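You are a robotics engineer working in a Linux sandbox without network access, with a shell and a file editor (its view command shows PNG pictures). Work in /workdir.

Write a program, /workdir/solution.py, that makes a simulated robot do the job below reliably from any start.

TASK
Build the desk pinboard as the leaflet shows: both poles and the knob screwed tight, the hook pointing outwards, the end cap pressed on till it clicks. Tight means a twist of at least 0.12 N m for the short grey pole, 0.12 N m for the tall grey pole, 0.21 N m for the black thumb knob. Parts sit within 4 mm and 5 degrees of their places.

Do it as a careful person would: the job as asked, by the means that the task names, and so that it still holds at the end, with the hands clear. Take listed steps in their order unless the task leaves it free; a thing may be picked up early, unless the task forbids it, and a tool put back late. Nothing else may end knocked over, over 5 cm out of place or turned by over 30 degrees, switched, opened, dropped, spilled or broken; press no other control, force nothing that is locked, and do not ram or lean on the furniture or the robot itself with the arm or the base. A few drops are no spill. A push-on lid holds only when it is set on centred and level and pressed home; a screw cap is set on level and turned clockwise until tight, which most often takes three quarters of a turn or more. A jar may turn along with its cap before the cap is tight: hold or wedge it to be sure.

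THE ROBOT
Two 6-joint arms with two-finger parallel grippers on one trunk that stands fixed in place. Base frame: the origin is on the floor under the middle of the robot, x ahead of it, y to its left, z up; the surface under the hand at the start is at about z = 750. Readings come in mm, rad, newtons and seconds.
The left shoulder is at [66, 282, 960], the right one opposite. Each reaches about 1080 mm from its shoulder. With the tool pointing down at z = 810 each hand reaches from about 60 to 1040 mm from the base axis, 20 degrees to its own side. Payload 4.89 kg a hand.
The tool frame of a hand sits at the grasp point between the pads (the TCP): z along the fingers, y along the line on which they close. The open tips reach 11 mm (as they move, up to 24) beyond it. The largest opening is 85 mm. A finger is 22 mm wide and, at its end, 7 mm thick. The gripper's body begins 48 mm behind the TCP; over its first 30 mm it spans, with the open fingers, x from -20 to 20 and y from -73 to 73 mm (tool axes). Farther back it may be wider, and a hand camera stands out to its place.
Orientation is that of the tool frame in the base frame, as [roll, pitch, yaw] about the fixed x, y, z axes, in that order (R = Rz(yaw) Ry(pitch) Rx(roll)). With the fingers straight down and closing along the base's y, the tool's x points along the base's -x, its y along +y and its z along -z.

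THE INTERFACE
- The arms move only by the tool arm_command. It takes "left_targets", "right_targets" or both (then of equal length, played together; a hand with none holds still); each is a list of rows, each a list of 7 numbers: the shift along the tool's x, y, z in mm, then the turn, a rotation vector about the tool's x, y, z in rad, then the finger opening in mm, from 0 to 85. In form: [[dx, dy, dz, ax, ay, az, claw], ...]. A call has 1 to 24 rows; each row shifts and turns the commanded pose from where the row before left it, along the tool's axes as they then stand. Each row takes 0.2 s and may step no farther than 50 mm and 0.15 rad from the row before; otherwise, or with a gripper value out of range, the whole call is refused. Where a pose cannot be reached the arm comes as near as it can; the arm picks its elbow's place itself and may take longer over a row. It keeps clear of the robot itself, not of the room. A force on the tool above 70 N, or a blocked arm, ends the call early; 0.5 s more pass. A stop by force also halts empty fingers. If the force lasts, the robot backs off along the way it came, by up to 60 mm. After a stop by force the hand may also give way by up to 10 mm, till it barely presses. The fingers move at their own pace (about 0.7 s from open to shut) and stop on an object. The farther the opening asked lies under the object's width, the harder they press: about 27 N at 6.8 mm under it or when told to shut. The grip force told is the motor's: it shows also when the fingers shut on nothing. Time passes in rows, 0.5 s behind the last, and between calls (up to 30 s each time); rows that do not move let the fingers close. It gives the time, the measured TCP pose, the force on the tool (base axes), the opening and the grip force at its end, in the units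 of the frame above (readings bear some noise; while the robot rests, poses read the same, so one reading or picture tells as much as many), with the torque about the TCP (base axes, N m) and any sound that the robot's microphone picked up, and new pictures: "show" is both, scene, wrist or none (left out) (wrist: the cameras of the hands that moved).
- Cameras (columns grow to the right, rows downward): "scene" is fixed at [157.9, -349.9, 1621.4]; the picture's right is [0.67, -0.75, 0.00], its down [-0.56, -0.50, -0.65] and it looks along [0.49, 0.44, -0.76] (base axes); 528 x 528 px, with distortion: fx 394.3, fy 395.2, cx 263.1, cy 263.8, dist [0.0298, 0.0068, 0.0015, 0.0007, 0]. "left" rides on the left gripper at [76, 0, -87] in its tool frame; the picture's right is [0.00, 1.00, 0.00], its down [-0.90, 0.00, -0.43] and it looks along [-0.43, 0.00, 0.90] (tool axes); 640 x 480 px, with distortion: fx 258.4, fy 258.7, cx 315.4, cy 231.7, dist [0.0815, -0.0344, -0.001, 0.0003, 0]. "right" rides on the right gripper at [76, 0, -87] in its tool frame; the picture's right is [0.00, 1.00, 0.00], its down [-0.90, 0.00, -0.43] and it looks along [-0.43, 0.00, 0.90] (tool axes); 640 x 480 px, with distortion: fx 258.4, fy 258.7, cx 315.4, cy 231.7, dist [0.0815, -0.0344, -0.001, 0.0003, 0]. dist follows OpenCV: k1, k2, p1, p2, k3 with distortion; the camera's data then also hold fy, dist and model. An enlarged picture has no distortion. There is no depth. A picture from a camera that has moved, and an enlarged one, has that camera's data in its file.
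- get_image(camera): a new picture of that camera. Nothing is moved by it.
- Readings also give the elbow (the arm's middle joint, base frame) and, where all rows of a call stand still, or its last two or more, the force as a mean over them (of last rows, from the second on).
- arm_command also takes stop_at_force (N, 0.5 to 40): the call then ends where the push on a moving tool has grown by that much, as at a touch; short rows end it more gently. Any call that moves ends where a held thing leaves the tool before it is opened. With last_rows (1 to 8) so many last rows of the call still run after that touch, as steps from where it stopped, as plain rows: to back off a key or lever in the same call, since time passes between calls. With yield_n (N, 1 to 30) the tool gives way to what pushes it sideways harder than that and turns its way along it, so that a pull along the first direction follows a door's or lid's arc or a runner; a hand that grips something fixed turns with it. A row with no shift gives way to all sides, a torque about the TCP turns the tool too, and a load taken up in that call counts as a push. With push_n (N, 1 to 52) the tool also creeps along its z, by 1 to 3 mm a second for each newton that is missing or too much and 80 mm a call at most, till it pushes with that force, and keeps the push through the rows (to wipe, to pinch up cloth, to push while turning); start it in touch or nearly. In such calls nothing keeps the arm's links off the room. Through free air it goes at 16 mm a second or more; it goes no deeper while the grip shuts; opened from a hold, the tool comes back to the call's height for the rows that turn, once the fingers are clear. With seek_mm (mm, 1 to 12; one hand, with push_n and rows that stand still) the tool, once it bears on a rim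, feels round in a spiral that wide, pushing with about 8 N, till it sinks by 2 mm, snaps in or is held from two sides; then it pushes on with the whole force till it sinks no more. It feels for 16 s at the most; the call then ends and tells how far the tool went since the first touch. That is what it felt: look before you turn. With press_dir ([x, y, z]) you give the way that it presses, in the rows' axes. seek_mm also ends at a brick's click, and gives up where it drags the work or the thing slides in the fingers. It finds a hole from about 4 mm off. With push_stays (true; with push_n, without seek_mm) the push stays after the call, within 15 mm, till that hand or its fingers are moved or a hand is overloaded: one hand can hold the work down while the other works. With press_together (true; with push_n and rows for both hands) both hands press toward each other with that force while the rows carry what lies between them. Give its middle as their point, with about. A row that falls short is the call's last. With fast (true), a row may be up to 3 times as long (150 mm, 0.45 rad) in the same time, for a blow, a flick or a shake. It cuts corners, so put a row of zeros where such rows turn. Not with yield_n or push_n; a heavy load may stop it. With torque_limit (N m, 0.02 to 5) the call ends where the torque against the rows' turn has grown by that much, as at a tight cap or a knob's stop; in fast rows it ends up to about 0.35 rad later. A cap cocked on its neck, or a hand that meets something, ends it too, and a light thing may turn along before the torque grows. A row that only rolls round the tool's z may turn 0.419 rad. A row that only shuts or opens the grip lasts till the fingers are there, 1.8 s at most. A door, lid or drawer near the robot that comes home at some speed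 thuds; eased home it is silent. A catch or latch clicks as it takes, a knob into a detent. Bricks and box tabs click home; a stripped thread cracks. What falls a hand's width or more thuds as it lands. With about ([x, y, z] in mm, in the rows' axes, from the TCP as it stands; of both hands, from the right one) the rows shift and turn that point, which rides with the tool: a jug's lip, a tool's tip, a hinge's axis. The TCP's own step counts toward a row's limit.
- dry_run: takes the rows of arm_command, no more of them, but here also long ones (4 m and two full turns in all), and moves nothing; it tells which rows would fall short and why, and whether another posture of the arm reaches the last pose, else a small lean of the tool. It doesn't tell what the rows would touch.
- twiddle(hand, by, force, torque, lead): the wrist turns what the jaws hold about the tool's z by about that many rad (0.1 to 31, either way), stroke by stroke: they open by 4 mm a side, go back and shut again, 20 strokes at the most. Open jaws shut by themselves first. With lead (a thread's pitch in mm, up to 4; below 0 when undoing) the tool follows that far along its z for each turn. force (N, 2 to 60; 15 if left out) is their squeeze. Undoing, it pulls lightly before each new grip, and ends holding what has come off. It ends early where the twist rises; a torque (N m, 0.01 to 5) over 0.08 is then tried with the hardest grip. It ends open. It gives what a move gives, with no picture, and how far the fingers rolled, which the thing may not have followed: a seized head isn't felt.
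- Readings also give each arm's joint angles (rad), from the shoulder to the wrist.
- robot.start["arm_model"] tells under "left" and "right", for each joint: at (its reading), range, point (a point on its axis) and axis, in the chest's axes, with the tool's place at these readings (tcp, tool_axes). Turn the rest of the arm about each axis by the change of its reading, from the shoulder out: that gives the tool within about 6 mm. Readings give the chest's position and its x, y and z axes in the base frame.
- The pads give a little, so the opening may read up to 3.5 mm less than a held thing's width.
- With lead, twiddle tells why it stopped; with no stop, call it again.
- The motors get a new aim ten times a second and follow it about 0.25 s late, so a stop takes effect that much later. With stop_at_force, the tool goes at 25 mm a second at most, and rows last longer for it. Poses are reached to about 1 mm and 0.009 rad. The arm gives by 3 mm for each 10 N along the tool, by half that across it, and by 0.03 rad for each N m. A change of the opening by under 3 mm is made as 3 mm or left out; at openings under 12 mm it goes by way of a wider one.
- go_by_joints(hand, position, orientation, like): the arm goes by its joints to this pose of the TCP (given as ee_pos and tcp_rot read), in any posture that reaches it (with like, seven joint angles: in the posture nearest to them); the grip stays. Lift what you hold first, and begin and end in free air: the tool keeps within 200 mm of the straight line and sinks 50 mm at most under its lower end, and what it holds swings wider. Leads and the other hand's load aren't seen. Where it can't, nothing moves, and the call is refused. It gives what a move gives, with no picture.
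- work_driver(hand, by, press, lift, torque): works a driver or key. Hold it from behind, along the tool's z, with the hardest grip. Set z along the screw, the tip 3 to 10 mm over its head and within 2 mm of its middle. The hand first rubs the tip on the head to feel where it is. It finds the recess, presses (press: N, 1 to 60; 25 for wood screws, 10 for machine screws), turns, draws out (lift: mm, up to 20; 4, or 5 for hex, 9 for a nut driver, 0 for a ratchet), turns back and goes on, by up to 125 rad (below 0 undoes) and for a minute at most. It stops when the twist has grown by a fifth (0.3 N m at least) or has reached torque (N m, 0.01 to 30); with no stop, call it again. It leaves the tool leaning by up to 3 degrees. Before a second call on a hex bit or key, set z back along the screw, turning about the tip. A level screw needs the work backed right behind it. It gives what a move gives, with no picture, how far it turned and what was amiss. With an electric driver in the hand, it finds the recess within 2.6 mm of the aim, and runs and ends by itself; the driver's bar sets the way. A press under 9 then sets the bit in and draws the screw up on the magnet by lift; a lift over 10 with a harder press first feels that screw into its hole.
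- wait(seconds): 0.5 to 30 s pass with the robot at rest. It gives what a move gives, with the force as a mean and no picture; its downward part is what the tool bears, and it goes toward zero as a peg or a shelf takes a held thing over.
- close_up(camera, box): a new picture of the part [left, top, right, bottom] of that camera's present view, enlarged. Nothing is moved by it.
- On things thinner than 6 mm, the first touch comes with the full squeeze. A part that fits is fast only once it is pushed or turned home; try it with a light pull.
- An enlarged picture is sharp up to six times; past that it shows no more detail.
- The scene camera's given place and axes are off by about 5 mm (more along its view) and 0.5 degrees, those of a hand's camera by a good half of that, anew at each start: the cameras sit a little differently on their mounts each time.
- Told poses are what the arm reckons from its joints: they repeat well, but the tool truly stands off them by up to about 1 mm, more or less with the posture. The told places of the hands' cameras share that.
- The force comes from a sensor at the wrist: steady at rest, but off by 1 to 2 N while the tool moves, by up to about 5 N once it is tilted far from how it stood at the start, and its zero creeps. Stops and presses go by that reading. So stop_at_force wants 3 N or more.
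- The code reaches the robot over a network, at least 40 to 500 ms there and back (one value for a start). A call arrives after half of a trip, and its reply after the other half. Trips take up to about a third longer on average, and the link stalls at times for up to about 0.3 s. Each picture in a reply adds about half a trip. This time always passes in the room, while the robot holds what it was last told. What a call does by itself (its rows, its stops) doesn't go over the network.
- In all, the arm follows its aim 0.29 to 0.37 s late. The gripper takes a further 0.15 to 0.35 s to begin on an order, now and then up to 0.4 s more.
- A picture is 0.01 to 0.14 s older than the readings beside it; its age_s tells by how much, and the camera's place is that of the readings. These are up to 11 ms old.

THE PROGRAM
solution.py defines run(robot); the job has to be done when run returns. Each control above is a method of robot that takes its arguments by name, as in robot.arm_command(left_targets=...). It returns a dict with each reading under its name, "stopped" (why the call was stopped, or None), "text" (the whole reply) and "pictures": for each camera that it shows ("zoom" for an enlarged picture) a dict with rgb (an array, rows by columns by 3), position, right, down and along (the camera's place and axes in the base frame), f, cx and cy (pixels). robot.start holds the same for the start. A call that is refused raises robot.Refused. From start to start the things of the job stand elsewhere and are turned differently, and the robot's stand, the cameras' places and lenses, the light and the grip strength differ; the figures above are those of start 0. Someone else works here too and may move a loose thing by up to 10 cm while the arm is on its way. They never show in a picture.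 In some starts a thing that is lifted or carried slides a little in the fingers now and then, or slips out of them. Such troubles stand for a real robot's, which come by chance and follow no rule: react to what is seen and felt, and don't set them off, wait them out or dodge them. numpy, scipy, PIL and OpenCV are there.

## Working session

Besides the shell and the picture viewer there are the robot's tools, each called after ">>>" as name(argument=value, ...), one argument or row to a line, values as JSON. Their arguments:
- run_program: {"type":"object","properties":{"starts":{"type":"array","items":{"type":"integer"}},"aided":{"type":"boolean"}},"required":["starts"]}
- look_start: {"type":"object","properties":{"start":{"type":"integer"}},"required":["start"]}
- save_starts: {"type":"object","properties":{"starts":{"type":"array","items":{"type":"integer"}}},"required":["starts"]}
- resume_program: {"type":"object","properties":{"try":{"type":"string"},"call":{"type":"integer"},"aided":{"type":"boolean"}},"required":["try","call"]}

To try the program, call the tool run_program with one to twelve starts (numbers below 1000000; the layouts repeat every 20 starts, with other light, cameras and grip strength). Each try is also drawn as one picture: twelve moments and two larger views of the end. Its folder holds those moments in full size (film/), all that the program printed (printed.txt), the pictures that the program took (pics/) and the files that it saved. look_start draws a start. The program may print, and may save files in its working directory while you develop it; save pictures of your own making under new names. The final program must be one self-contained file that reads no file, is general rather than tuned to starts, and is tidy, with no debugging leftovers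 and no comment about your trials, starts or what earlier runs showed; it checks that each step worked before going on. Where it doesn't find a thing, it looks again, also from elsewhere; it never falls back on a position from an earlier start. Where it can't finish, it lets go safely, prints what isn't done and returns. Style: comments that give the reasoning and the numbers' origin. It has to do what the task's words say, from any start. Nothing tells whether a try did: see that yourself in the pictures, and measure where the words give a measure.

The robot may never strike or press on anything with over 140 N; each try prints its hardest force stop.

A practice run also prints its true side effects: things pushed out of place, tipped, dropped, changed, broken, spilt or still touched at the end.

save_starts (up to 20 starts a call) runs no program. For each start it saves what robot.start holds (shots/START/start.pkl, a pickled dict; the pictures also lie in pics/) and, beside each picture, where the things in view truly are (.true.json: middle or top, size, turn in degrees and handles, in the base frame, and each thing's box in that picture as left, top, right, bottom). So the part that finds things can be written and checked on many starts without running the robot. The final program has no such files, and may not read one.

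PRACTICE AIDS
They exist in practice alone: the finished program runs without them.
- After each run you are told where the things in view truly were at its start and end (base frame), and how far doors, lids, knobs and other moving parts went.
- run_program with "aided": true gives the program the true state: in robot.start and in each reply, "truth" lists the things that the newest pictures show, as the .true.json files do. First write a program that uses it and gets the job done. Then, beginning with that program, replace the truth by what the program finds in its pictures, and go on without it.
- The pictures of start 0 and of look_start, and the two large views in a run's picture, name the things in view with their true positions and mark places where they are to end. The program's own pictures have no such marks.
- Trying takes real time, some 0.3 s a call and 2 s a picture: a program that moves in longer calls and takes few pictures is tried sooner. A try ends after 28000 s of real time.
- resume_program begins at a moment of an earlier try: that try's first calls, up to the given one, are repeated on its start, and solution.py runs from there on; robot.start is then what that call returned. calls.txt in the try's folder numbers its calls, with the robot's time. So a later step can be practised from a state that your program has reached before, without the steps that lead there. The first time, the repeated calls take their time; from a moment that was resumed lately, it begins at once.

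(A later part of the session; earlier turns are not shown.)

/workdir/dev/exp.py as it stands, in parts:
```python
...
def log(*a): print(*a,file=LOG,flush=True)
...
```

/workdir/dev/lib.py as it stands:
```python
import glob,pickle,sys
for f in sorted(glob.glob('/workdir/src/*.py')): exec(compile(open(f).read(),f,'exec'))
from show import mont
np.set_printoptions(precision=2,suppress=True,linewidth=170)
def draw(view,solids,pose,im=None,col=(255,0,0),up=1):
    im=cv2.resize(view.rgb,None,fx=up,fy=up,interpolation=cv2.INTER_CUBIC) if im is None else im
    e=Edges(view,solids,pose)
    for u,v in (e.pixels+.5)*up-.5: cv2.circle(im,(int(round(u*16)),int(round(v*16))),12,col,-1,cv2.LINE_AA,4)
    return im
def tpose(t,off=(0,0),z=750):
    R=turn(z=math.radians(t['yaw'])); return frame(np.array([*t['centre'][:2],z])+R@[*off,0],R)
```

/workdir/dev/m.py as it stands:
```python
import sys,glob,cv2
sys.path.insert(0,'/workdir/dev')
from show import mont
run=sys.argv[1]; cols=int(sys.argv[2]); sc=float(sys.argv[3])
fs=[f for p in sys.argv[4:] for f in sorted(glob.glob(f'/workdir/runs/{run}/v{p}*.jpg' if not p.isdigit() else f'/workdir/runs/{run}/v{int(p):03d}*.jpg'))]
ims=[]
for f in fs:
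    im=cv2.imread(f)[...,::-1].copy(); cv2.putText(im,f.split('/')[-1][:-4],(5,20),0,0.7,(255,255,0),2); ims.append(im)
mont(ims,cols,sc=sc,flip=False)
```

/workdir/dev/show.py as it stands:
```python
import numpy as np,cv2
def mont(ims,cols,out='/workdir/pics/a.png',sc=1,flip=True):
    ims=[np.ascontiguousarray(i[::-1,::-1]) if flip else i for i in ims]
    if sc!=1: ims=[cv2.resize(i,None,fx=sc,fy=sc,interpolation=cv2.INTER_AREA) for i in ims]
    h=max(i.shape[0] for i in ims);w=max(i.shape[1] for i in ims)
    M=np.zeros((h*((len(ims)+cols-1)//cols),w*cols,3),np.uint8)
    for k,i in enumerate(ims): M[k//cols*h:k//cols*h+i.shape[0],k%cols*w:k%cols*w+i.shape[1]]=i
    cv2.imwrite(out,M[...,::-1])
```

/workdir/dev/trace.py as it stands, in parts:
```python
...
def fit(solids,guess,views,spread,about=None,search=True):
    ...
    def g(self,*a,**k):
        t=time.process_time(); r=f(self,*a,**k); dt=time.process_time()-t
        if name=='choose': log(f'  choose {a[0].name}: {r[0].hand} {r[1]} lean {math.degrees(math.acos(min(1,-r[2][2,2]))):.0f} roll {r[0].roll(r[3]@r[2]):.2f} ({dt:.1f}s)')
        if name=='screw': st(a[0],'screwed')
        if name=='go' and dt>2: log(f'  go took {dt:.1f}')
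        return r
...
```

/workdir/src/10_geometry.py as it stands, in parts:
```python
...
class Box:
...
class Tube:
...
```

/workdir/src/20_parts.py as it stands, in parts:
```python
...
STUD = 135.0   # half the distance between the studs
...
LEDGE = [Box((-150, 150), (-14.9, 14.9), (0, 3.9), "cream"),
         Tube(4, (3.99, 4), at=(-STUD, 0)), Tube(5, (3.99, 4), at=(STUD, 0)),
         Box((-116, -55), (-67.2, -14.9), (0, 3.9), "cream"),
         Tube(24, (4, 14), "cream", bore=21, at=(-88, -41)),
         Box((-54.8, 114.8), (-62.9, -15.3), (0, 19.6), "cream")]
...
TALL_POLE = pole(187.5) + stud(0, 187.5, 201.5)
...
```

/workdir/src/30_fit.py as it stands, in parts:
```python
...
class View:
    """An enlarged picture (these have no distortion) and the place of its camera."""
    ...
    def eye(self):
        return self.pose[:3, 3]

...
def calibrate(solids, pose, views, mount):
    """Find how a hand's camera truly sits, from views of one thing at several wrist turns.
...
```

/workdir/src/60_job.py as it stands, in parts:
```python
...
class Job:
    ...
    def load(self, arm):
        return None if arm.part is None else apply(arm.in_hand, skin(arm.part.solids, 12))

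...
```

>>> run_program(
  starts=[9,13,0,4],
  aided=true,
)

```text
start 9: the program ran to its end; ended at 197 s after 104 calls; force stops 0; side effects: pb short is still touched; picture: runs/012_start9/film.png
truly, at the start (base frame, mm): pinboard base middle [659.0, 45.0, 765.0], turned -89.0 degrees; pen ledge middle [517.0, 31.0, 760.0], turned -90.0 degrees; pink felt panel middle [817.0, 330.0, 816.0], turned -99.0 degrees; headset hook middle [713.0, 322.0, 761.0], turned -106.0 degrees; purple spacer middle [688.0, -183.0, 772.0], turned 112.0 degrees; small maple shelf middle [556.0, 386.0, 761.0], turned 83.0 degrees; teal pen cup middle [628.0, 499.0, 781.0], turned 46.0 degrees; short grey pole middle [701.0, -290.0, 828.0], turned -93.0 degrees; tall grey pole middle [698.0, -354.0, 857.0], turned -93.0 degrees; cream end cap middle [488.0, -193.0, 760.0], turned 104.0 degrees; black thumb knob middle [501.0, -397.0, 760.0], turned 160.0 degrees; pole block middle [700.0, -322.0, 768.0], turned -93.0 degrees; yellow card pack middle [700.0, -485.0, 760.0], turned -6.0 degrees; pinboard leaflet middle [843.0, -152.0, 895.0], turned -91.0 degrees; board wiper middle [560.0, -485.0, 760.0], turned 4.0 degrees; panel rest middle [817.0, 330.0, 764.0], turned -99.0 degrees
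truly, at the end (base frame, mm): pinboard base middle [659.0, 45.0, 765.0], turned -89.0 degrees; pen ledge middle [656.0, 46.0, 774.0], turned -89.0 degrees; pink felt panel middle [817.0, 330.0, 816.0], turned -99.0 degrees; headset hook middle [713.0, 322.0, 761.0], turned -106.0 degrees; purple spacer middle [688.0, -183.0, 772.0], turned 112.0 degrees; small maple shelf middle [556.0, 386.0, 761.0], turned 83.0 degrees; teal pen cup middle [628.0, 499.0, 781.0], turned 46.0 degrees; short grey pole middle [675.0, 181.0, 857.0], turned -103.0 degrees; tall grey pole middle [698.0, -354.0, 857.0], turned -92.0 degrees; cream end cap middle [488.0, -193.0, 760.0], turned 104.0 degrees; panel rest middle [817.0, 330.0, 764.0], turned -99.0 degrees; pinboard leaflet middle [843.0, -152.0, 895.0], turned -91.0 degrees
truly, parts that move: brown kit box lid flap turns from 90 (shut) to 0 (open) degrees: 0 at the start, 0 to 0 on the way, 0 at the end
SETBACK the short pole does not go down to its place

start 13: the program ran to its end; ended at 384 s after 111 calls; force stops 0; side effects: pb panel is still touched; picture: runs/012_start13/film.png
truly, at the start (base frame, mm): pinboard base middle [699.0, 68.0, 765.0], turned -89.0 degrees; pen ledge middle [576.0, 46.0, 760.0], turned -89.0 degrees; pink felt panel middle [860.0, 411.0, 816.0], turned -94.0 degrees; headset hook middle [723.0, 588.0, 761.0], turned -176.0 degrees; purple spacer middle [666.0, -357.0, 772.0], turned -180.0 degrees; small maple shelf middle [698.0, 368.0, 761.0], turned 77.0 degrees; teal pen cup middle [783.0, 503.0, 781.0], turned -134.0 degrees; short grey pole middle [618.0, -188.0, 828.0], turned -61.0 degrees; tall grey pole middle [649.0, -244.0, 857.0], turned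 -61.0 degrees; cream end cap middle [591.0, -333.0, 760.0], turned 90.0 degrees; black thumb knob middle [764.0, -156.0, 760.0], turned 0.0 degrees; pole block middle [633.0, -216.0, 768.0], turned -61.0 degrees; board wiper middle [610.0, -435.0, 760.0], turned 4.0 degrees; yellow card pack middle [750.0, -435.0, 760.0], turned -6.0 degrees; pinboard leaflet middle [887.0, 34.0, 895.0], turned -88.0 degrees
truly, at the end (base frame, mm): pinboard base middle [699.0, 68.0, 765.0], turned -89.0 degrees; pen ledge middle [697.0, 68.0, 774.0], turned -89.0 degrees; pink felt panel middle [860.0, 411.0, 871.0], turned -94.0 degrees; headset hook middle [723.0, 588.0, 761.0], turned -176.0 degrees; purple spacer middle [666.0, -357.0, 772.0], turned -180.0 degrees; small maple shelf middle [698.0, 368.0, 761.0], turned 77.0 degrees; teal pen cup middle [783.0, 503.0, 781.0], turned -134.0 degrees; short grey pole middle [720.0, 203.0, 840.0], turned -44.0 degrees; tall grey pole middle [725.0, -66.0, 869.0], turned -54.0 degrees; cream end cap middle [591.0, -333.0, 760.0], turned 90.0 degrees; black thumb knob middle [764.0, -156.0, 760.0], turned 0.0 degrees; panel rest middle [860.0, 411.0, 764.0], turned -94.0 degrees; pinboard leaflet middle [887.0, 34.0, 895.0], turned -88.0 degrees
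truly, parts that move: brown kit box lid flap turns from 90 (shut) to 0 (open) degrees: 0 at the start, 0 to 0 on the way, 0 at the end
SETBACK the panel is not seen in the fingers

start 0: the program ran to its end; ended at 398 s after 111 calls; force stops 0; side effects: pb panel is still touched; picture: runs/012_start0/film.png
truly, at the start (base frame, mm): pinboard base middle [666.0, -25.0, 765.0], turned -89.0 degrees; pen ledge middle [519.0, 93.0, 760.0], turned -87.0 degrees; pink felt panel middle [776.0, 353.0, 816.0], turned -89.0 degrees; headset hook middle [889.0, 271.0, 761.0], turned 86.0 degrees; purple spacer middle [492.0, -196.0, 772.0], turned 110.0 degrees; small maple shelf middle [565.0, 354.0, 761.0], turned -70.0 degrees; teal pen cup middle [641.0, 504.0, 781.0], turned -143.0 degrees; short grey pole middle [654.0, -265.0, 828.0], turned -85.0 degrees; tall grey pole middle [660.0, -328.0, 857.0], turned -85.0 degrees; cream end cap middle [561.0, -156.0, 760.0], turned -77.0 degrees; black thumb knob middle [505.0, -131.0, 760.0], turned 168.0 degrees; pinboard leaflet middle [817.0, -101.0, 895.0], turned -92.0 degrees; pole block middle [657.0, -297.0, 768.0], turned -85.0 degrees; yellow card pack middle [700.0, -485.0, 760.0], turned -6.0 degrees; panel rest middle [776.0, 353.0, 764.0], turned -89.0 degrees; board wiper middle [560.0, -485.0, 760.0], turned 4.0 degrees
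truly, at the end (base frame, mm): pinboard base middle [667.0, -25.0, 765.0], turned -89.0 degrees; pen ledge middle [663.0, -24.0, 774.0], turned -89.0 degrees; pink felt panel middle [692.0, -24.0, 1040.0], turned 93.0 degrees; headset hook middle [889.0, 271.0, 761.0], turned 86.0 degrees; purple spacer middle [492.0, -196.0, 772.0], turned 110.0 degrees; small maple shelf middle [565.0, 354.0, 761.0], turned -70.0 degrees; teal pen cup middle [641.0, 504.0, 781.0], turned -143.0 degrees; short grey pole middle [687.0, 110.0, 840.0], turned -17.0 degrees; tall grey pole middle [692.0, -160.0, 869.0], turned -68.0 degrees; cream end cap middle [561.0, -156.0, 760.0], turned -77.0 degrees; black thumb knob middle [505.0, -131.0, 760.0], turned 168.0 degrees; pinboard leaflet middle [817.0, -101.0, 895.0], turned -92.0 degrees
truly, parts that move: brown kit box lid flap turns from 90 (shut) to 0 (open) degrees: 0 at the start, 0 to 0 on the way, 0 at the end
SETBACK the panel is not seen in the fingers

start 4: the program ran to its end; ended at 458 s after 127 calls; force stops 0; side effects: pb panel is still touched; picture: runs/012_start4/film.png
truly, at the start (base frame, mm): pinboard base middle [766.0, 142.0, 765.0], turned -87.0 degrees; pen ledge middle [623.0, 181.0, 760.0], turned 96.0 degrees; pink felt panel middle [932.0, 429.0, 816.0], turned -96.0 degrees; headset hook middle [668.0, 553.0, 761.0], turned 7.0 degrees; purple spacer middle [636.0, -39.0, 772.0], turned -50.0 degrees; small maple shelf middle [671.0, 423.0, 761.0], turned -81.0 degrees; teal pen cup middle [787.0, 543.0, 781.0], turned 108.0 degrees; short grey pole middle [789.0, -104.0, 828.0], turned -75.0 degrees; tall grey pole middle [806.0, -166.0, 857.0], turned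 -75.0 degrees; cream end cap middle [708.0, -155.0, 760.0], turned 85.0 degrees; black thumb knob middle [727.0, -274.0, 760.0], turned 68.0 degrees; panel rest middle [932.0, 429.0, 764.0], turned -96.0 degrees; pinboard leaflet middle [947.0, 42.0, 895.0], turned -94.0 degrees; board wiper middle [660.0, -385.0, 760.0], turned 4.0 degrees; pole block middle [798.0, -135.0, 768.0], turned -75.0 degrees
truly, at the end (base frame, mm): pinboard base middle [766.0, 142.0, 765.0], turned -87.0 degrees; pen ledge middle [764.0, 142.0, 774.0], turned -87.0 degrees; pink felt panel middle [931.0, 429.0, 870.0], turned -96.0 degrees; headset hook middle [668.0, 553.0, 761.0], turned 7.0 degrees; purple spacer middle [636.0, -39.0, 772.0], turned -50.0 degrees; small maple shelf middle [671.0, 423.0, 761.0], turned -81.0 degrees; teal pen cup middle [787.0, 543.0, 781.0], turned 108.0 degrees; short grey pole middle [782.0, 278.0, 840.0], turned -43.0 degrees; tall grey pole middle [797.0, 8.0, 869.0], turned -80.0 degrees; cream end cap middle [708.0, -155.0, 760.0], turned 85.0 degrees; black thumb knob middle [727.0, -274.0, 760.0], turned 68.0 degrees; panel rest middle [932.0, 429.0, 764.0], turned -96.0 degrees; pinboard leaflet middle [947.0, 42.0, 895.0], turned -94.0 degrees
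truly, parts that move: brown kit box lid flap turns from 90 (shut) to 0 (open) degrees: 0 at the start, 0 to 0 on the way, 0 at the end
SETBACK the panel is not seen in the fingers
```

```bash
cd /workdir/runs && cat > ../dev/lg.sh <<'EOF'
#!/bin/sh
# lg.sh run [from-pattern [to-pattern]]
sed -n "/${2:-.}/,/${3:-NEVER}/p" /workdir/runs/$1/log.txt | sed -e 's/  */ /g; s/\[ /[/g; s/ \]/]/g; s/STOP stopped in row \([0-9]*\).*force on the tool changed.*/STOP\1/; s/{.stop_at_force.: /{/' | cut -c1-${W:-230}
EOF
chmod +x ../dev/lg.sh; ../dev/lg.sh 012_start9 '= short' | head -24; echo; ../dev/lg.sh 012_start4 '= short' | grep -v 'n10 {6'; echo;  for s in 13 0; do ../dev/lg.sh 012_start$s | grep -E 'rel|panel|screwed'; done
```

```text
===== short pole
 choose short pole: right Hold(x=0, y=0, floor=115, width=16, heading=0) lean 0 roll -0.74 (0.1s)
 fit v7 shortpole_loose [701.61 -289.65 756.2] r[-0.1 0.16 42.] sup 0.73 n363 shift [0.61 0.35 0.2] r[-0.14 0.11 0.]
 [right n10 {6}] t108 p[700.6 -286.2 894.5] F[0.3 0.2 0.4] T[-0.04 0.05 0.02] w38.4 
 [shut] t110 p[700.8 -286.4 894.6] F[1. -1.3 0.3] T[-0.16 -0.05 0.02] w15.6 
 fit v8 shortpole_held [700.28 -287.63 810.67] r[-0.33 0.32 41.94] sup 0.81 n336 shift [-0.97 -0.24 0.73] r[0.45 0.24 -0.]
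 fit v9 shortpole_board [681.82 45.7 750.76] r[0. 0. -88.51] sup 0.86 n514 shift [0.22 -1.25 0.73] r[0. 0. 0.02]
 fit v11 shortpole_held [671.99 184.03 793.11] r[0.34 0.19 31.86] sup 0.80 n322 shift [0.62 0.51 -0.94] r[-0.16 -0.1 -0.]
 fit v12 shortpole_held [673.55 184.02 791.84] r[0.37 0.13 31.86] sup 0.79 n315 shift [0.15 -0.15 -0.04] r[-0.01 -0.06 0.]
 fit v13 shortpole_held [673.55 184.06 791.8] r[0.39 0.15 31.86] sup 0.79 n317 shift [-0.05 -0.02 0.15] r[-0.02 0.01 -0.]
 fit v14 shortpole_held [673.55 183.91 792.23] r[0.4 0.27 31.86] sup 0.81 n338 shift [-0.13 -0.31 0.47] r[-0.04 0.11 -0.]
 [right n12 {6}] t134 p[675.2 182.9 919.9] F[0.5 0.7 0.9] T[-0.12 0.1 0.01] w15.6 rel [-2.38 -4.41 12.37] r[0.12 0.56 120.37] STOP8
 [right n8 {6}] t138 p[675.8 183.6 919.9] F[0.7 0.5 0.6] T[-0.08 0.05 0.01] w15.6 rel [-3.06 -3.79 12.37] r[0.12 0.56 120.37] STOP4
 [right n8 {6}] t141 p[674.8 184.1 920.1] F[0.6 0.7 1.] T[-0.08 0.04 0.01] w15.6 rel [-3.66 -4.66 12.57] r[0.18 0.53 120.37] STOP4
 [right n8 {6}] t144 p[675.1 184. 919.8] F[0.3 0.6 0.9] T[-0.08 0. 0.01] w15.6 rel [-3.55 -4.36 12.27] r[0.18 0.53 120.37] STOP4
 [right n8 {6}] t148 p[674.4 183.4 919.7] F[-0.1 0.6 0.7] T[-0.11 -0.01 0.] w15.6 rel [-2.9 -5.19 12.17] r[0.12 0.56 120.37] STOP4
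 [right n8 {6}] t151 p[674.4 182. 919.8] F[0.4 0.5 0.] T[-0.05 0.01 0.01] w15.6 rel [-1.57 -5.11 12.27] r[0.18 0.53 120.37] STOP5
 [right n8 {6}] t155 p[675.7 182. 919.9] F[0.4 0.6 0.8] T[-0.11 0.04 0.02] w15.6 rel [-1.46 -3.93 12.37] r[0.12 0.56 120.37] STOP4
 [right n8 {6}] t158 p[677.1 183.5 919.9] F[0.6 0.6 0.] T[-0.07 0.04 0.02] w15.6 rel [-3. -2.37 12.37] r[0.18 0.53 120.37] STOP4
 [right n8 {6}] t161 p[677. 185.1 919.5] F[0.1 0.1 0.7] T[-0.06 0.05 0.01] w15.6 rel [-4.6 -2.43 11.97] r[0.18 0.53 120.37] STOP5
 [right n8 {6}] t165 p[676.1 185.5 919.7] F[0. 0.2 0.5] T[-0.04 0.01 0.01] w15.6 rel [-4.95 -3.44 12.17] r[0.12 0.56 120.37] STOP5
 [right n9 {6}] t168 p[675.2 185.4 919.8] F[0.5 0.7 0.3] T[-0.08 0.04 0.01] w15.6 rel [-4.87 -4.34 12.27] r[0.12 0.56 120.37] STOP5
 [right n8 {6}] t172 p[673.7 184.8 919.5] F[0.9 1. 0.6] T[-0.11 0.06 0.02] w15.6 rel [-4.38 -5.74 11.97] r[0.18 0.53 120.37] STOP4
 [right n8 {6}] t175 p[673. 184. 919.7] F[0.8 0.6 0.5] T[-0.09 0.08 0.02] w15.6 rel [-3.53 -6.58 12.17] r[0.12 0.56 120.37] STOP5

===== short pole
 choose short pole: left Hold(x=0, y=0, floor=115, width=16, heading=0) lean 10 roll 0.05 (0.2s)
 fit v8 shortpole_loose [788.59 -104.67 756.25] r[-0.05 0.2 -30.] sup 0.80 n319 shift [-0.41 -0.67 0.25] r[0. 0.21 0.]
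 [shut] t109 p[787.3 -103.4 896.7] F[0. 0.3 -0.3] T[0.02 -0.03 0.01] w15.6 
 fit v9 shortpole_held [788.88 -105.22 810.86] r[0.06 0.33 -29.99] sup 0.85 n296 shift [-0.93 -0.15 0.76] r[-0.08 0.03 0.]
 fit v10 shortpole_board [789.85 141.87 749.04] r[0. 0. -86.76] sup 0.91 n737 shift [0.16 -1.28 -1.05] r[0. 0. 0.01]
 fit v12 shortpole_held [781.38 276.54 789.01] r[0.09 -0.11 3.1] sup 0.83 n296 shift [1.22 -0.22 0.77] r[0.11 -0.04 -0.]
 [left n12 {6}] t127 p[779.7 277.8 914.1] F[0. -0.1 -0.1] T[0.05 -0.05 0.02] w15.6 rel [-0.88 0.01 5.07] r[0.16 -0.02 89.86] STOP10
 fit v13 shortpole_fit_on [781.16 277.27 772.25] r[0.02 0.09 3.24] sup 0.77 n442 shift [-1.06 0.62 2.22] r[0.02 0.09 0.]
 fit v14 shortpole_board [788.7 142.46 750.55] r[0. 0. -86.85] sup 0.81 n936 shift [-1.14 0.59 1.52] r[0. 0. -0.09]
 [screwed] t251 p[782.3 278.1 907.2] F[0. 0. -0.5] T[0. -0.01 0.02] w24.8 STOP the twist at the wrist rose to the torque asked for ['fingers rolled: 7.243', 'strokes: 5', 'stopped: the twist at the wrist rose to the torque asked f
 fit v16 shortpole_fit_on [781.45 277.5 768.22] r[0.01 0.06 3.24] sup 0.73 n437 shift [-0.77 0.84 1.18] r[0.01 0.06 -0.]
===== tall pole
 choose tall pole: right Hold(x=0, y=0, floor=158, width=16, heading=0) lean 0 roll -0.10 (0.1s)
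 fit v17 tallpole_loose [806.8 -165.02 755.98] r[-0. 0.03 15.] sup 0.72 n375 shift [0.8 0.98 -0.02] r[-0.01 0.03 -0.]
 [shut] t274 p[806.5 -164.4 937.9] F[-0.4 -0.8 0.1] T[0.13 -0.05 0.03] w15.9 
 fit v18 tallpole_held [806.89 -165.31 810.31] r[-0.59 0.48 15.] sup 0.74 n322 shift [-1.47 1.02 0.68] r[0.52 0.52 0.]
 fit v19 tallpole_board [789.29 144.5 750.15] r[0. 0. -86.85] sup 0.78 n754 shift [0.58 2.04 -0.41] r[0. 0. 0.01]
 fit v21 tallpole_held [795.02 10.15 790.44] r[0.01 0.49 18.27] sup 0.76 n321 shift [-0.07 -0.01 0.47] r[-0.03 0.27 0.]
 fit v22 tallpole_held [794.49 10.73 790.68] r[0.3 0.62 18.28] sup 0.74 n322 shift [-0.07 -0.21 0.37] r[-0.08 0.42 -0.]
 fit v23 tallpole_held [795.03 10.1 790.87] r[-0.06 0.53 18.27] sup 0.75 n317 shift [-0.34 0.16 0.21] r[-0.03 0.26 -0.]
 fit v24 tallpole_held [796.14 11.34 791.53] r[0.27 0.16 18.28] sup 0.74 n315 shift [0.04 0.15 0.35] r[-0.09 -0.01 0.]
 [right n11 {6}] t294 p[795.3 7.8 962.8] F[-0.5 0. 0.4] T[-0.02 -0.06 0.01] w15.9 rel [-0.34 -0.25 10.68] r[0.1 0.35 105.13] STOP8
 [right n8 {6}] t297 p[796.7 8. 962.8] F[-0.1 -0.3 0.1] T[0.05 -0.02 0.] w15.9 rel [-0.56 1.51 10.68] r[0.2 0.27 105.13] STOP5
 [right n8 {6}] t300 p[795.8 8.7 962.8] F[-0.9 0.3 0.3] T[-0.05 -0.14 -0.01] w15.9 rel [-1.31 0.65 10.68] r[0.2 0.27 105.13] STOP4
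 [right n8 {6}] t304 p[794.4 8.7 962.6] F[-1.3 -0.4 -0.1] T[0.08 -0.22 0.] w15.9 rel [-1.39 -0.75 10.48] r[0.2 0.27 105.13] STOP4
 [right n8 {6}] t307 p[793.7 7.9 962.7] F[-0.3 -0.8 0.5] T[0.15 -0.08 0.01] w15.9 rel [-0.63 -1.49 10.58] r[0.2 0.27 105.13] STOP4
 [right n8 {6}] t311 p[796.3 7.8 954.6] F[4.5 0.9 -2.2] T[0.05 -0.19 0.] w15.9 rel [-0.31 1.5 2.49] r[0.27 0.13 105.13] STOP7
 [screwed] t427 p[797.6 8.8 950.6] F[-0.4 -0.4 0.3] T[0.05 -0.06 -0.01] w25.2 STOP the twist at the wrist rose to the torque asked for ['fingers rolled: 7.138', 'strokes: 6', 'stopped: the twist at the wrist rose to the torque ask
 fit v25 tallpole_fit_on [796.51 8.88 768.65] r[-0.08 0.16 18.15] sup 0.73 n412 shift [-0.2 -0.83 0.5] r[-0.11 0.14 -0.]
===== panel
 choose panel: left Hold(x=-38, y=0, floor=90, width=12, heading=0) lean 0 roll -1.34 (0.3s)
 fit v26 panel_loose [931.04 428.2 756.17] r[-0.05 -0.07 84.48] sup 0.91 n207 shift [-0.96 -0.8 0.17] r[0.01 -0.08 0.48]
 [shut] t452 p[926.7 388.3 869.6] F[0.2 -0.2 0.9] T[-0.13 0.05 0.02] w9.2 
 fit v27 panel_held [929.37 429.62 802.93] r[2.14 -1.92 84.36] sup 0.34 n111 shift [3.83 0.85 9.98] r[-0.24 -2.65 0.1]
SETBACK the panel is not seen in the fingers
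SEARCH panel
 truth {'name': 'pink felt panel', 'centre': [931.0, 429.0, 870.0], 'size': [295.0, 25.0, 120.0], 'yaw': -96.0, 'tilt': 0, 'foot_top_z': [810.0, 931.0]}

 [left n13 {6}] t67 p[683.7 68.7 790.9] F[-0.6 1. 3.1] T[-0.47 0.09 -0.04] w48.1 rel [-0.06 0.32 0.24] r[0.19 -0.02 -0.26] 
 [left n12 {6}] t97 p[720.8 203.5 910.7] F[-0.6 0.4 0.6] T[-0.13 0. 0.04] w15.9 rel [-0.13 1.52 2.73] r[0.15 -0.05 74.97] STOP11
 [screwed] t207 p[719.9 204.5 907.6] F[0. 0.4 -0.3] T[-0.03 0.02 0.02] w24.9 STOP the twist at the wrist rose to the torque asked for ['fingers rolled: 7.208', 'strokes: 5', 'stopped: the twist at the wrist rose to the torque aske
 [right n11 {6}] t240 p[722.7 -67.8 963.3] F[-0.1 0.4 0.6] T[-0.02 -0.06 0.02] w15.9 rel [-0.38 -0.42 11.42] r[0.11 0.05 105.13] STOP8
 [right n8 {6}] t242 p[723.6 -67. 963.2] F[-0.7 -0.1 1.1] T[0.03 -0.18 0.02] w15.9 rel [-1.2 0.68 11.32] r[0.16 0.01 105.13] STOP4
 [right n8 {6}] t245 p[723.3 -66.2 963.4] F[-0.3 0.1 1.2] T[-0.01 -0.05 0.03] w15.9 rel [-1.83 0.44 11.52] r[0.12 -0.04 105.13] STOP4
 [right n8 {6}] t248 p[722.2 -66.2 963.1] F[-0.4 -0.3 1.] T[0.05 -0.09 0.02] w15.9 rel [-1.99 -0.88 11.22] r[0.11 0.05 105.13] STOP4
 [right n8 {6}] t251 p[723.4 -67.1 955.6] F[4.8 0.9 -2.1] T[-0.06 -0.18 0.02] w15.9 rel [-0.45 0.85 3.73] r[0.06 -0.24 105.18] STOP7
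 [screwed] t360 p[724.2 -67.2 952.7] F[-0.7 0.3 0.2] T[-0.01 -0.12 0.03] w24.9 STOP the twist at the wrist rose to the torque asked for ['fingers rolled: 6.877', 'strokes: 5', 'stopped: the twist at the wrist rose to the torque as
===== panel
 choose panel: left Hold(x=-38, y=0, floor=90, width=12, heading=0) lean 0 roll -1.39 (0.2s)
 fit v21 panel_loose [860.71 411.17 756.13] r[-0.08 0.19 86.14] sup 0.86 n182 shift [0.71 0.17 0.13] r[-0.17 0.08 0.14]
 fit v22 panel_held [859.73 406.19 810.25] r[-2.59 2.22 85.74] sup 0.33 n177 shift [-0.48 0.21 -0.64] r[0.58 2.85 0.4]
SETBACK the panel is not seen in the fingers
SEARCH panel
 truth {'name': 'pink felt panel', 'centre': [860.0, 411.0, 871.0], 'size': [295.0, 25.0, 120.0], 'yaw': -94.0, 'tilt': 0, 'foot_top_z': [811.0, 931.0]}
 [left n13 {6}] t67 p[650.3 -25.9 790.9] F[0.4 0.6 3.2] T[0.03 0.21 -0.03] w48.0 rel [-0.45 0.04 0.52] r[0.29 0.03 0.24] 
 [right n12 {6}] t100 p[686.5 111.2 911.4] F[0. 0.4 -1.4] T[-0.06 -0.08 0.01] w15.6 rel [-0.89 0.64 3.81] r[0.17 -0.18 119.87] STOP10
 [screwed] t210 p[687.5 109.3 909.] F[-0.2 -0.1 0.1] T[0.05 -0.05 0.] w25.0 STOP it turns too hard, or the strokes slip, at about 0.18 N m ['fingers rolled: 7.383', 'strokes: 5', 'stopped: it turns too hard, or the strokes slip, a
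 [right n12 {6}] t243 p[691.5 -159.9 955.6] F[5.2 3.7 -3.1] T[0.07 -0.24 -0.03] w16.0 rel [-2.39 4.59 4.67] r[2.11 -1.25 105.09] STOP10
 [screwed] t361 p[691.9 -159.5 951.8] F[-0.2 -0.2 0.] T[0.06 -0.06 -0.01] w25.4 STOP the twist at the wrist rose to the torque asked for ['fingers rolled: 6.685', 'strokes: 6', 'stopped: the twist at the wrist rose to the torque a
===== panel
 choose panel: left Hold(x=-38, y=0, floor=90, width=12, heading=0) lean 0 roll -1.55 (0.3s)
 fit v22 panel_loose [776.2 352.51 756.15] r[-0.21 0.13 90.79] sup 0.86 n199 shift [0.2 -0.49 0.15] r[-0.21 -0.06 -0.21]
 fit v23 panel_held [776.4 352. 808.78] r[-0.51 0.29 90.06] sup 0.50 n106 shift [-0.21 -0.21 2.18] r[0.07 0.18 0.72]
 fit v24 panel_board [690.17 -25.91 749.47] r[0. 0. -88.93] sup 0.71 n259 shift [0.63 -1.64 -0.13] r[0. 0. -0.37]
 fit v26 panel_held [692.72 -26.71 975.72] r[-0.6 -1.74 -88.05] sup 0.49 n98 shift [0.78 -1.21 5.63] r[-0.69 -1.52 -0.37]
SETBACK the panel is not seen in the fingers
SEARCH panel
 truth {'name': 'pink felt panel', 'centre': [692.0, -24.0, 1040.0], 'size': [295.0, 25.0, 120.0], 'yaw': 93.0, 'tilt': 2, 'foot_top_z': [976.0, 1105.0]}
```

```bash
cd /workdir && dev/lg.sh 012_start0 '= tall' '= panel'; head -c 1500 runs/012_start9/calls.txt; cp runs/012_start13/v022* runs/012_start0/v101_a.jpg; cp runs/012_start4/v027* runs/012_start0/v102_a.jpg; python3 dev/m.py 012_start0 3 0.9 22 23 24 26 101 102
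```

```text
===== tall pole
 choose tall pole: right Hold(x=0, y=0, floor=158, width=16, heading=0) lean 0 roll 0.10 (0.1s)
 fit v13 tallpole_loose [660.94 -328.67 756.1] r[-0.03 0.04 -10.] sup 0.71 n368 shift [0.94 -0.67 0.1] r[-0.03 0.04 -0.]
 [right n10 {6}] t225 p[662.3 -329.1 938.] F[0. -0.8 0.3] T[0.14 -0.03 0.02] w37.8 
 [shut] t227 p[662.3 -329. 938.1] F[-0.1 -0.7 0.3] T[0.12 -0.04 0.02] w16.0 
 fit v14 tallpole_held [660.79 -327.97 809.71] r[0.06 0.55 -10.] sup 0.73 n327 shift [-1.43 -0.5 1.31] r[-0.05 0.52 0.]
 fit v15 tallpole_board [689.54 -24.27 749.6] r[0. 0. -88.56] sup 0.76 n607 shift [0.34 -0.18 -0.62] r[0. 0. 0.31]
 fit v17 tallpole_held [691.69 -159.06 789.75] r[0.01 0.8 16.49] sup 0.77 n327 shift [-0.26 0.44 0.78] r[-0. 0.92 0.]
 fit v18 tallpole_held [693.16 -159.68 790.43] r[-0.19 0.46 16.54] sup 0.75 n323 shift [-0.43 0.06 0.32] r[-0.05 0.33 -0.]
 fit v19 tallpole_held [692.58 -159.41 790.31] r[0.04 0.47 16.49] sup 0.73 n326 shift [-0.3 -0.24 0.33] r[0.07 0.44 0.]
 fit v20 tallpole_held [697.79 -157.21 792.33] r[0.55 -1.65 16.54] sup 0.79 n321 shift [1.3 0.39 -1.25] r[-0.04 -1.77 -0.]
 [right n12 {6}] t243 p[691.5 -159.9 955.6] F[5.2 3.7 -3.1] T[0.07 -0.24 -0.03] w16.0 rel [-2.39 4.59 4.67] r[2.11 -1.25 105.09] STOP10
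 [screwed] t361 p[691.9 -159.5 951.8] F[-0.2 -0.2 0.] T[0.06 -0.06 -0.01] w25.4 STOP the twist at the wrist rose to the torque asked for ['fingers rolled: 6.685', 'strokes: 6', 'stopped: the twist at the wrist rose to the torque a
 fit v21 tallpole_fit_on [692.56 -159.55 767.8] r[0.01 0.24 16.44] sup 0.72 n409 shift [-0.38 -0.33 0.2] r[-0.02 0.24 -0.]
===== panel
1 2.0 s arm_command
2 2.4 s get_image
3 5.2 s arm_command
4 7.5 s arm_command
5 8.0 s get_image
6 10.7 s arm_command
7 13.7 s arm_command
8 14.3 s close_up
9 18.1 s arm_command
10 18.6 s close_up
11 24.6 s arm_command
12 25.0 s close_up
13 28.8 s arm_command
14 29.2 s close_up
15 32.3 s arm_command
16 35.6 s arm_command
17 36.1 s close_up
18 39.8 s arm_command
19 40.3 s close_up
20 46.3 s arm_command
21 46.7 s close_up
22 50.4 s arm_command
23 50.9 s close_up
24 54.2 s arm_command
25 56.8 s arm_command
26 61.0 s arm_command
27 61.5 s close_up
28 63.3 s arm_command
29 66.5 s arm_command
30 69.2 s arm_command
31 71.4 s arm_command
32 72.0 s close_up
33 74.7 s arm_command
34 75.1 s close_up
35 75.7 s close_up
36 78.4 s arm_command
37 79.0 s close_up
38 80.9 s arm_command
39 85.1 s arm_command
40 87.5 s arm_command
41 89.1 s arm_command
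42 90.9 s arm_command
43 91.5 s close_up
44 96.2 s arm_command
45 98.6 s arm_command
46 102.2 s arm_command
47 102.8 s close_up
48 104.6 s arm_command
49 107.9 s arm_command
50 110.2 s arm_command
51 112.5 s arm_command
52 112.9 s close_up
53 119.1 s arm_command
54 119.7 s close_up
55 120.3 s close_up
56 122.7 s arm_command
57 123.2 s close_up
58 125.0 s arm_command
59 125.4 s close_up
60 127.2 s arm_command
61 127.6 s close_up
62 129.4 s arm_command
63 129.9 s close_up
64 131.8 s arm_command
65 134.3 s arm_command
66 135.9 s arm_command
67 137.7 s arm_command
68 139.3 s arm_command
69 141.2 s arm_command
70 142.7 s arm_command
71 144.5 s arm_comm
```

View /workdir/pics/a.png

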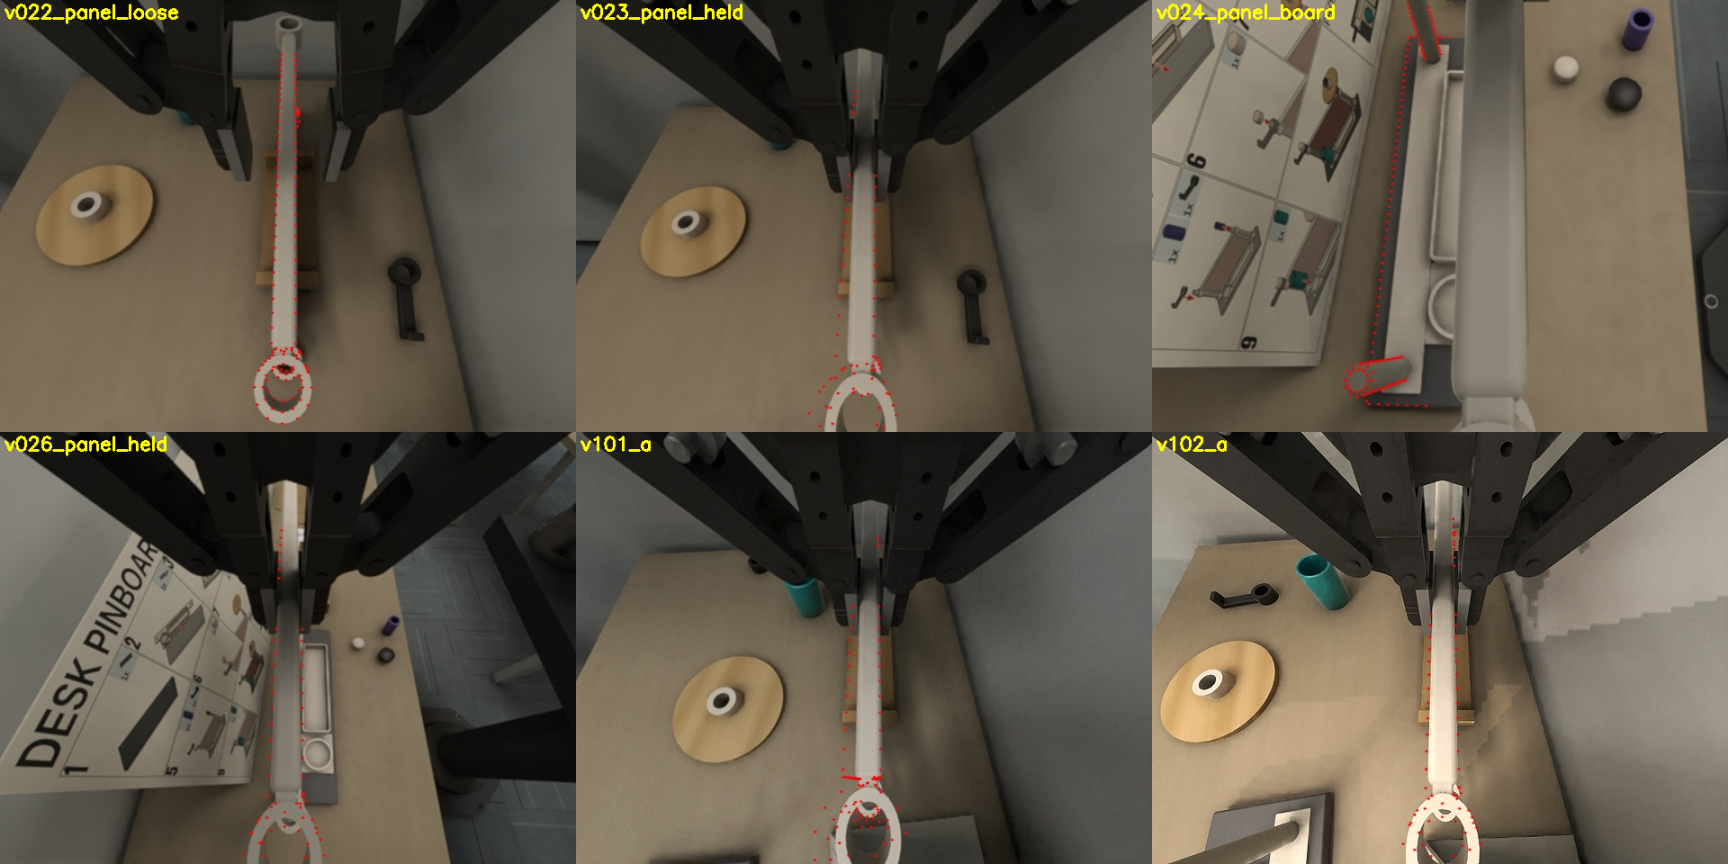

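```bash
cd /workdir/dev && cat > t5.py <<'EOF'
from lib import *
D=pickle.load(open('../runs/007_start9/data.pkl','rb')); T=D['truth']; M={}
for h in('left','right'): M[h],Q,e=calibrate(LEDGE,tpose(T['pen ledge'],(0,26)),[View(z,np.eye(4)) for z,_ in D['cal'][h]],np.eye(4))
def views(n): return [View(z,M[h]) for h,z in D['parts'][n]]
if __name__=='__main__':
  PANEL = [Box((-120, 120), (-4.5, 4.5), (0, 119.8), "cream"),
         *(Tube(12.5, zs, "cream", bore=8.7, at=(x, 0))
           for x in (-STUD, STUD) for zs in ((0, 18), (102, 120)))]
  vs=views('pink felt panel'); f=fit(PANEL,tpose(T['pink felt panel'],z=756),vs,(3,3,2,.02,.02,.02)); print(f)
  ims=[draw(v,PANEL,f.pose) for v in vs]
  pv=views('tall grey pole'); g=fit(TALL_POLE,tpose(T['tall grey pole'],z=756),pv,(3,3,2,.02,.02,0)); print(g)
  ims+=[draw(v,TALL_POLE,g.pose) for v in pv[1:]]
  mont(ims,3)
EOF
python3 t5.py
```

```text
Fit(pose=array([[ -0.16,   0.99,  -0.  , 816.96],
       [ -0.99,  -0.16,  -0.  , 331.15],
       [ -0.  ,  -0.  ,   1.  , 756.3 ],
       [  0.  ,   0.  ,   0.  ,   1.  ]]), support=0.5984561072196716, count=2013)
Fit(pose=array([[  -0.05,    1.  ,   -0.  ,  698.66],
       [  -1.  ,   -0.05,    0.  , -354.56],
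       [   0.  ,    0.  ,    1.  ,  756.13],
       [   0.  ,    0.  ,    0.  ,    1.  ]]), support=0.7286129514928559, count=1056)
```

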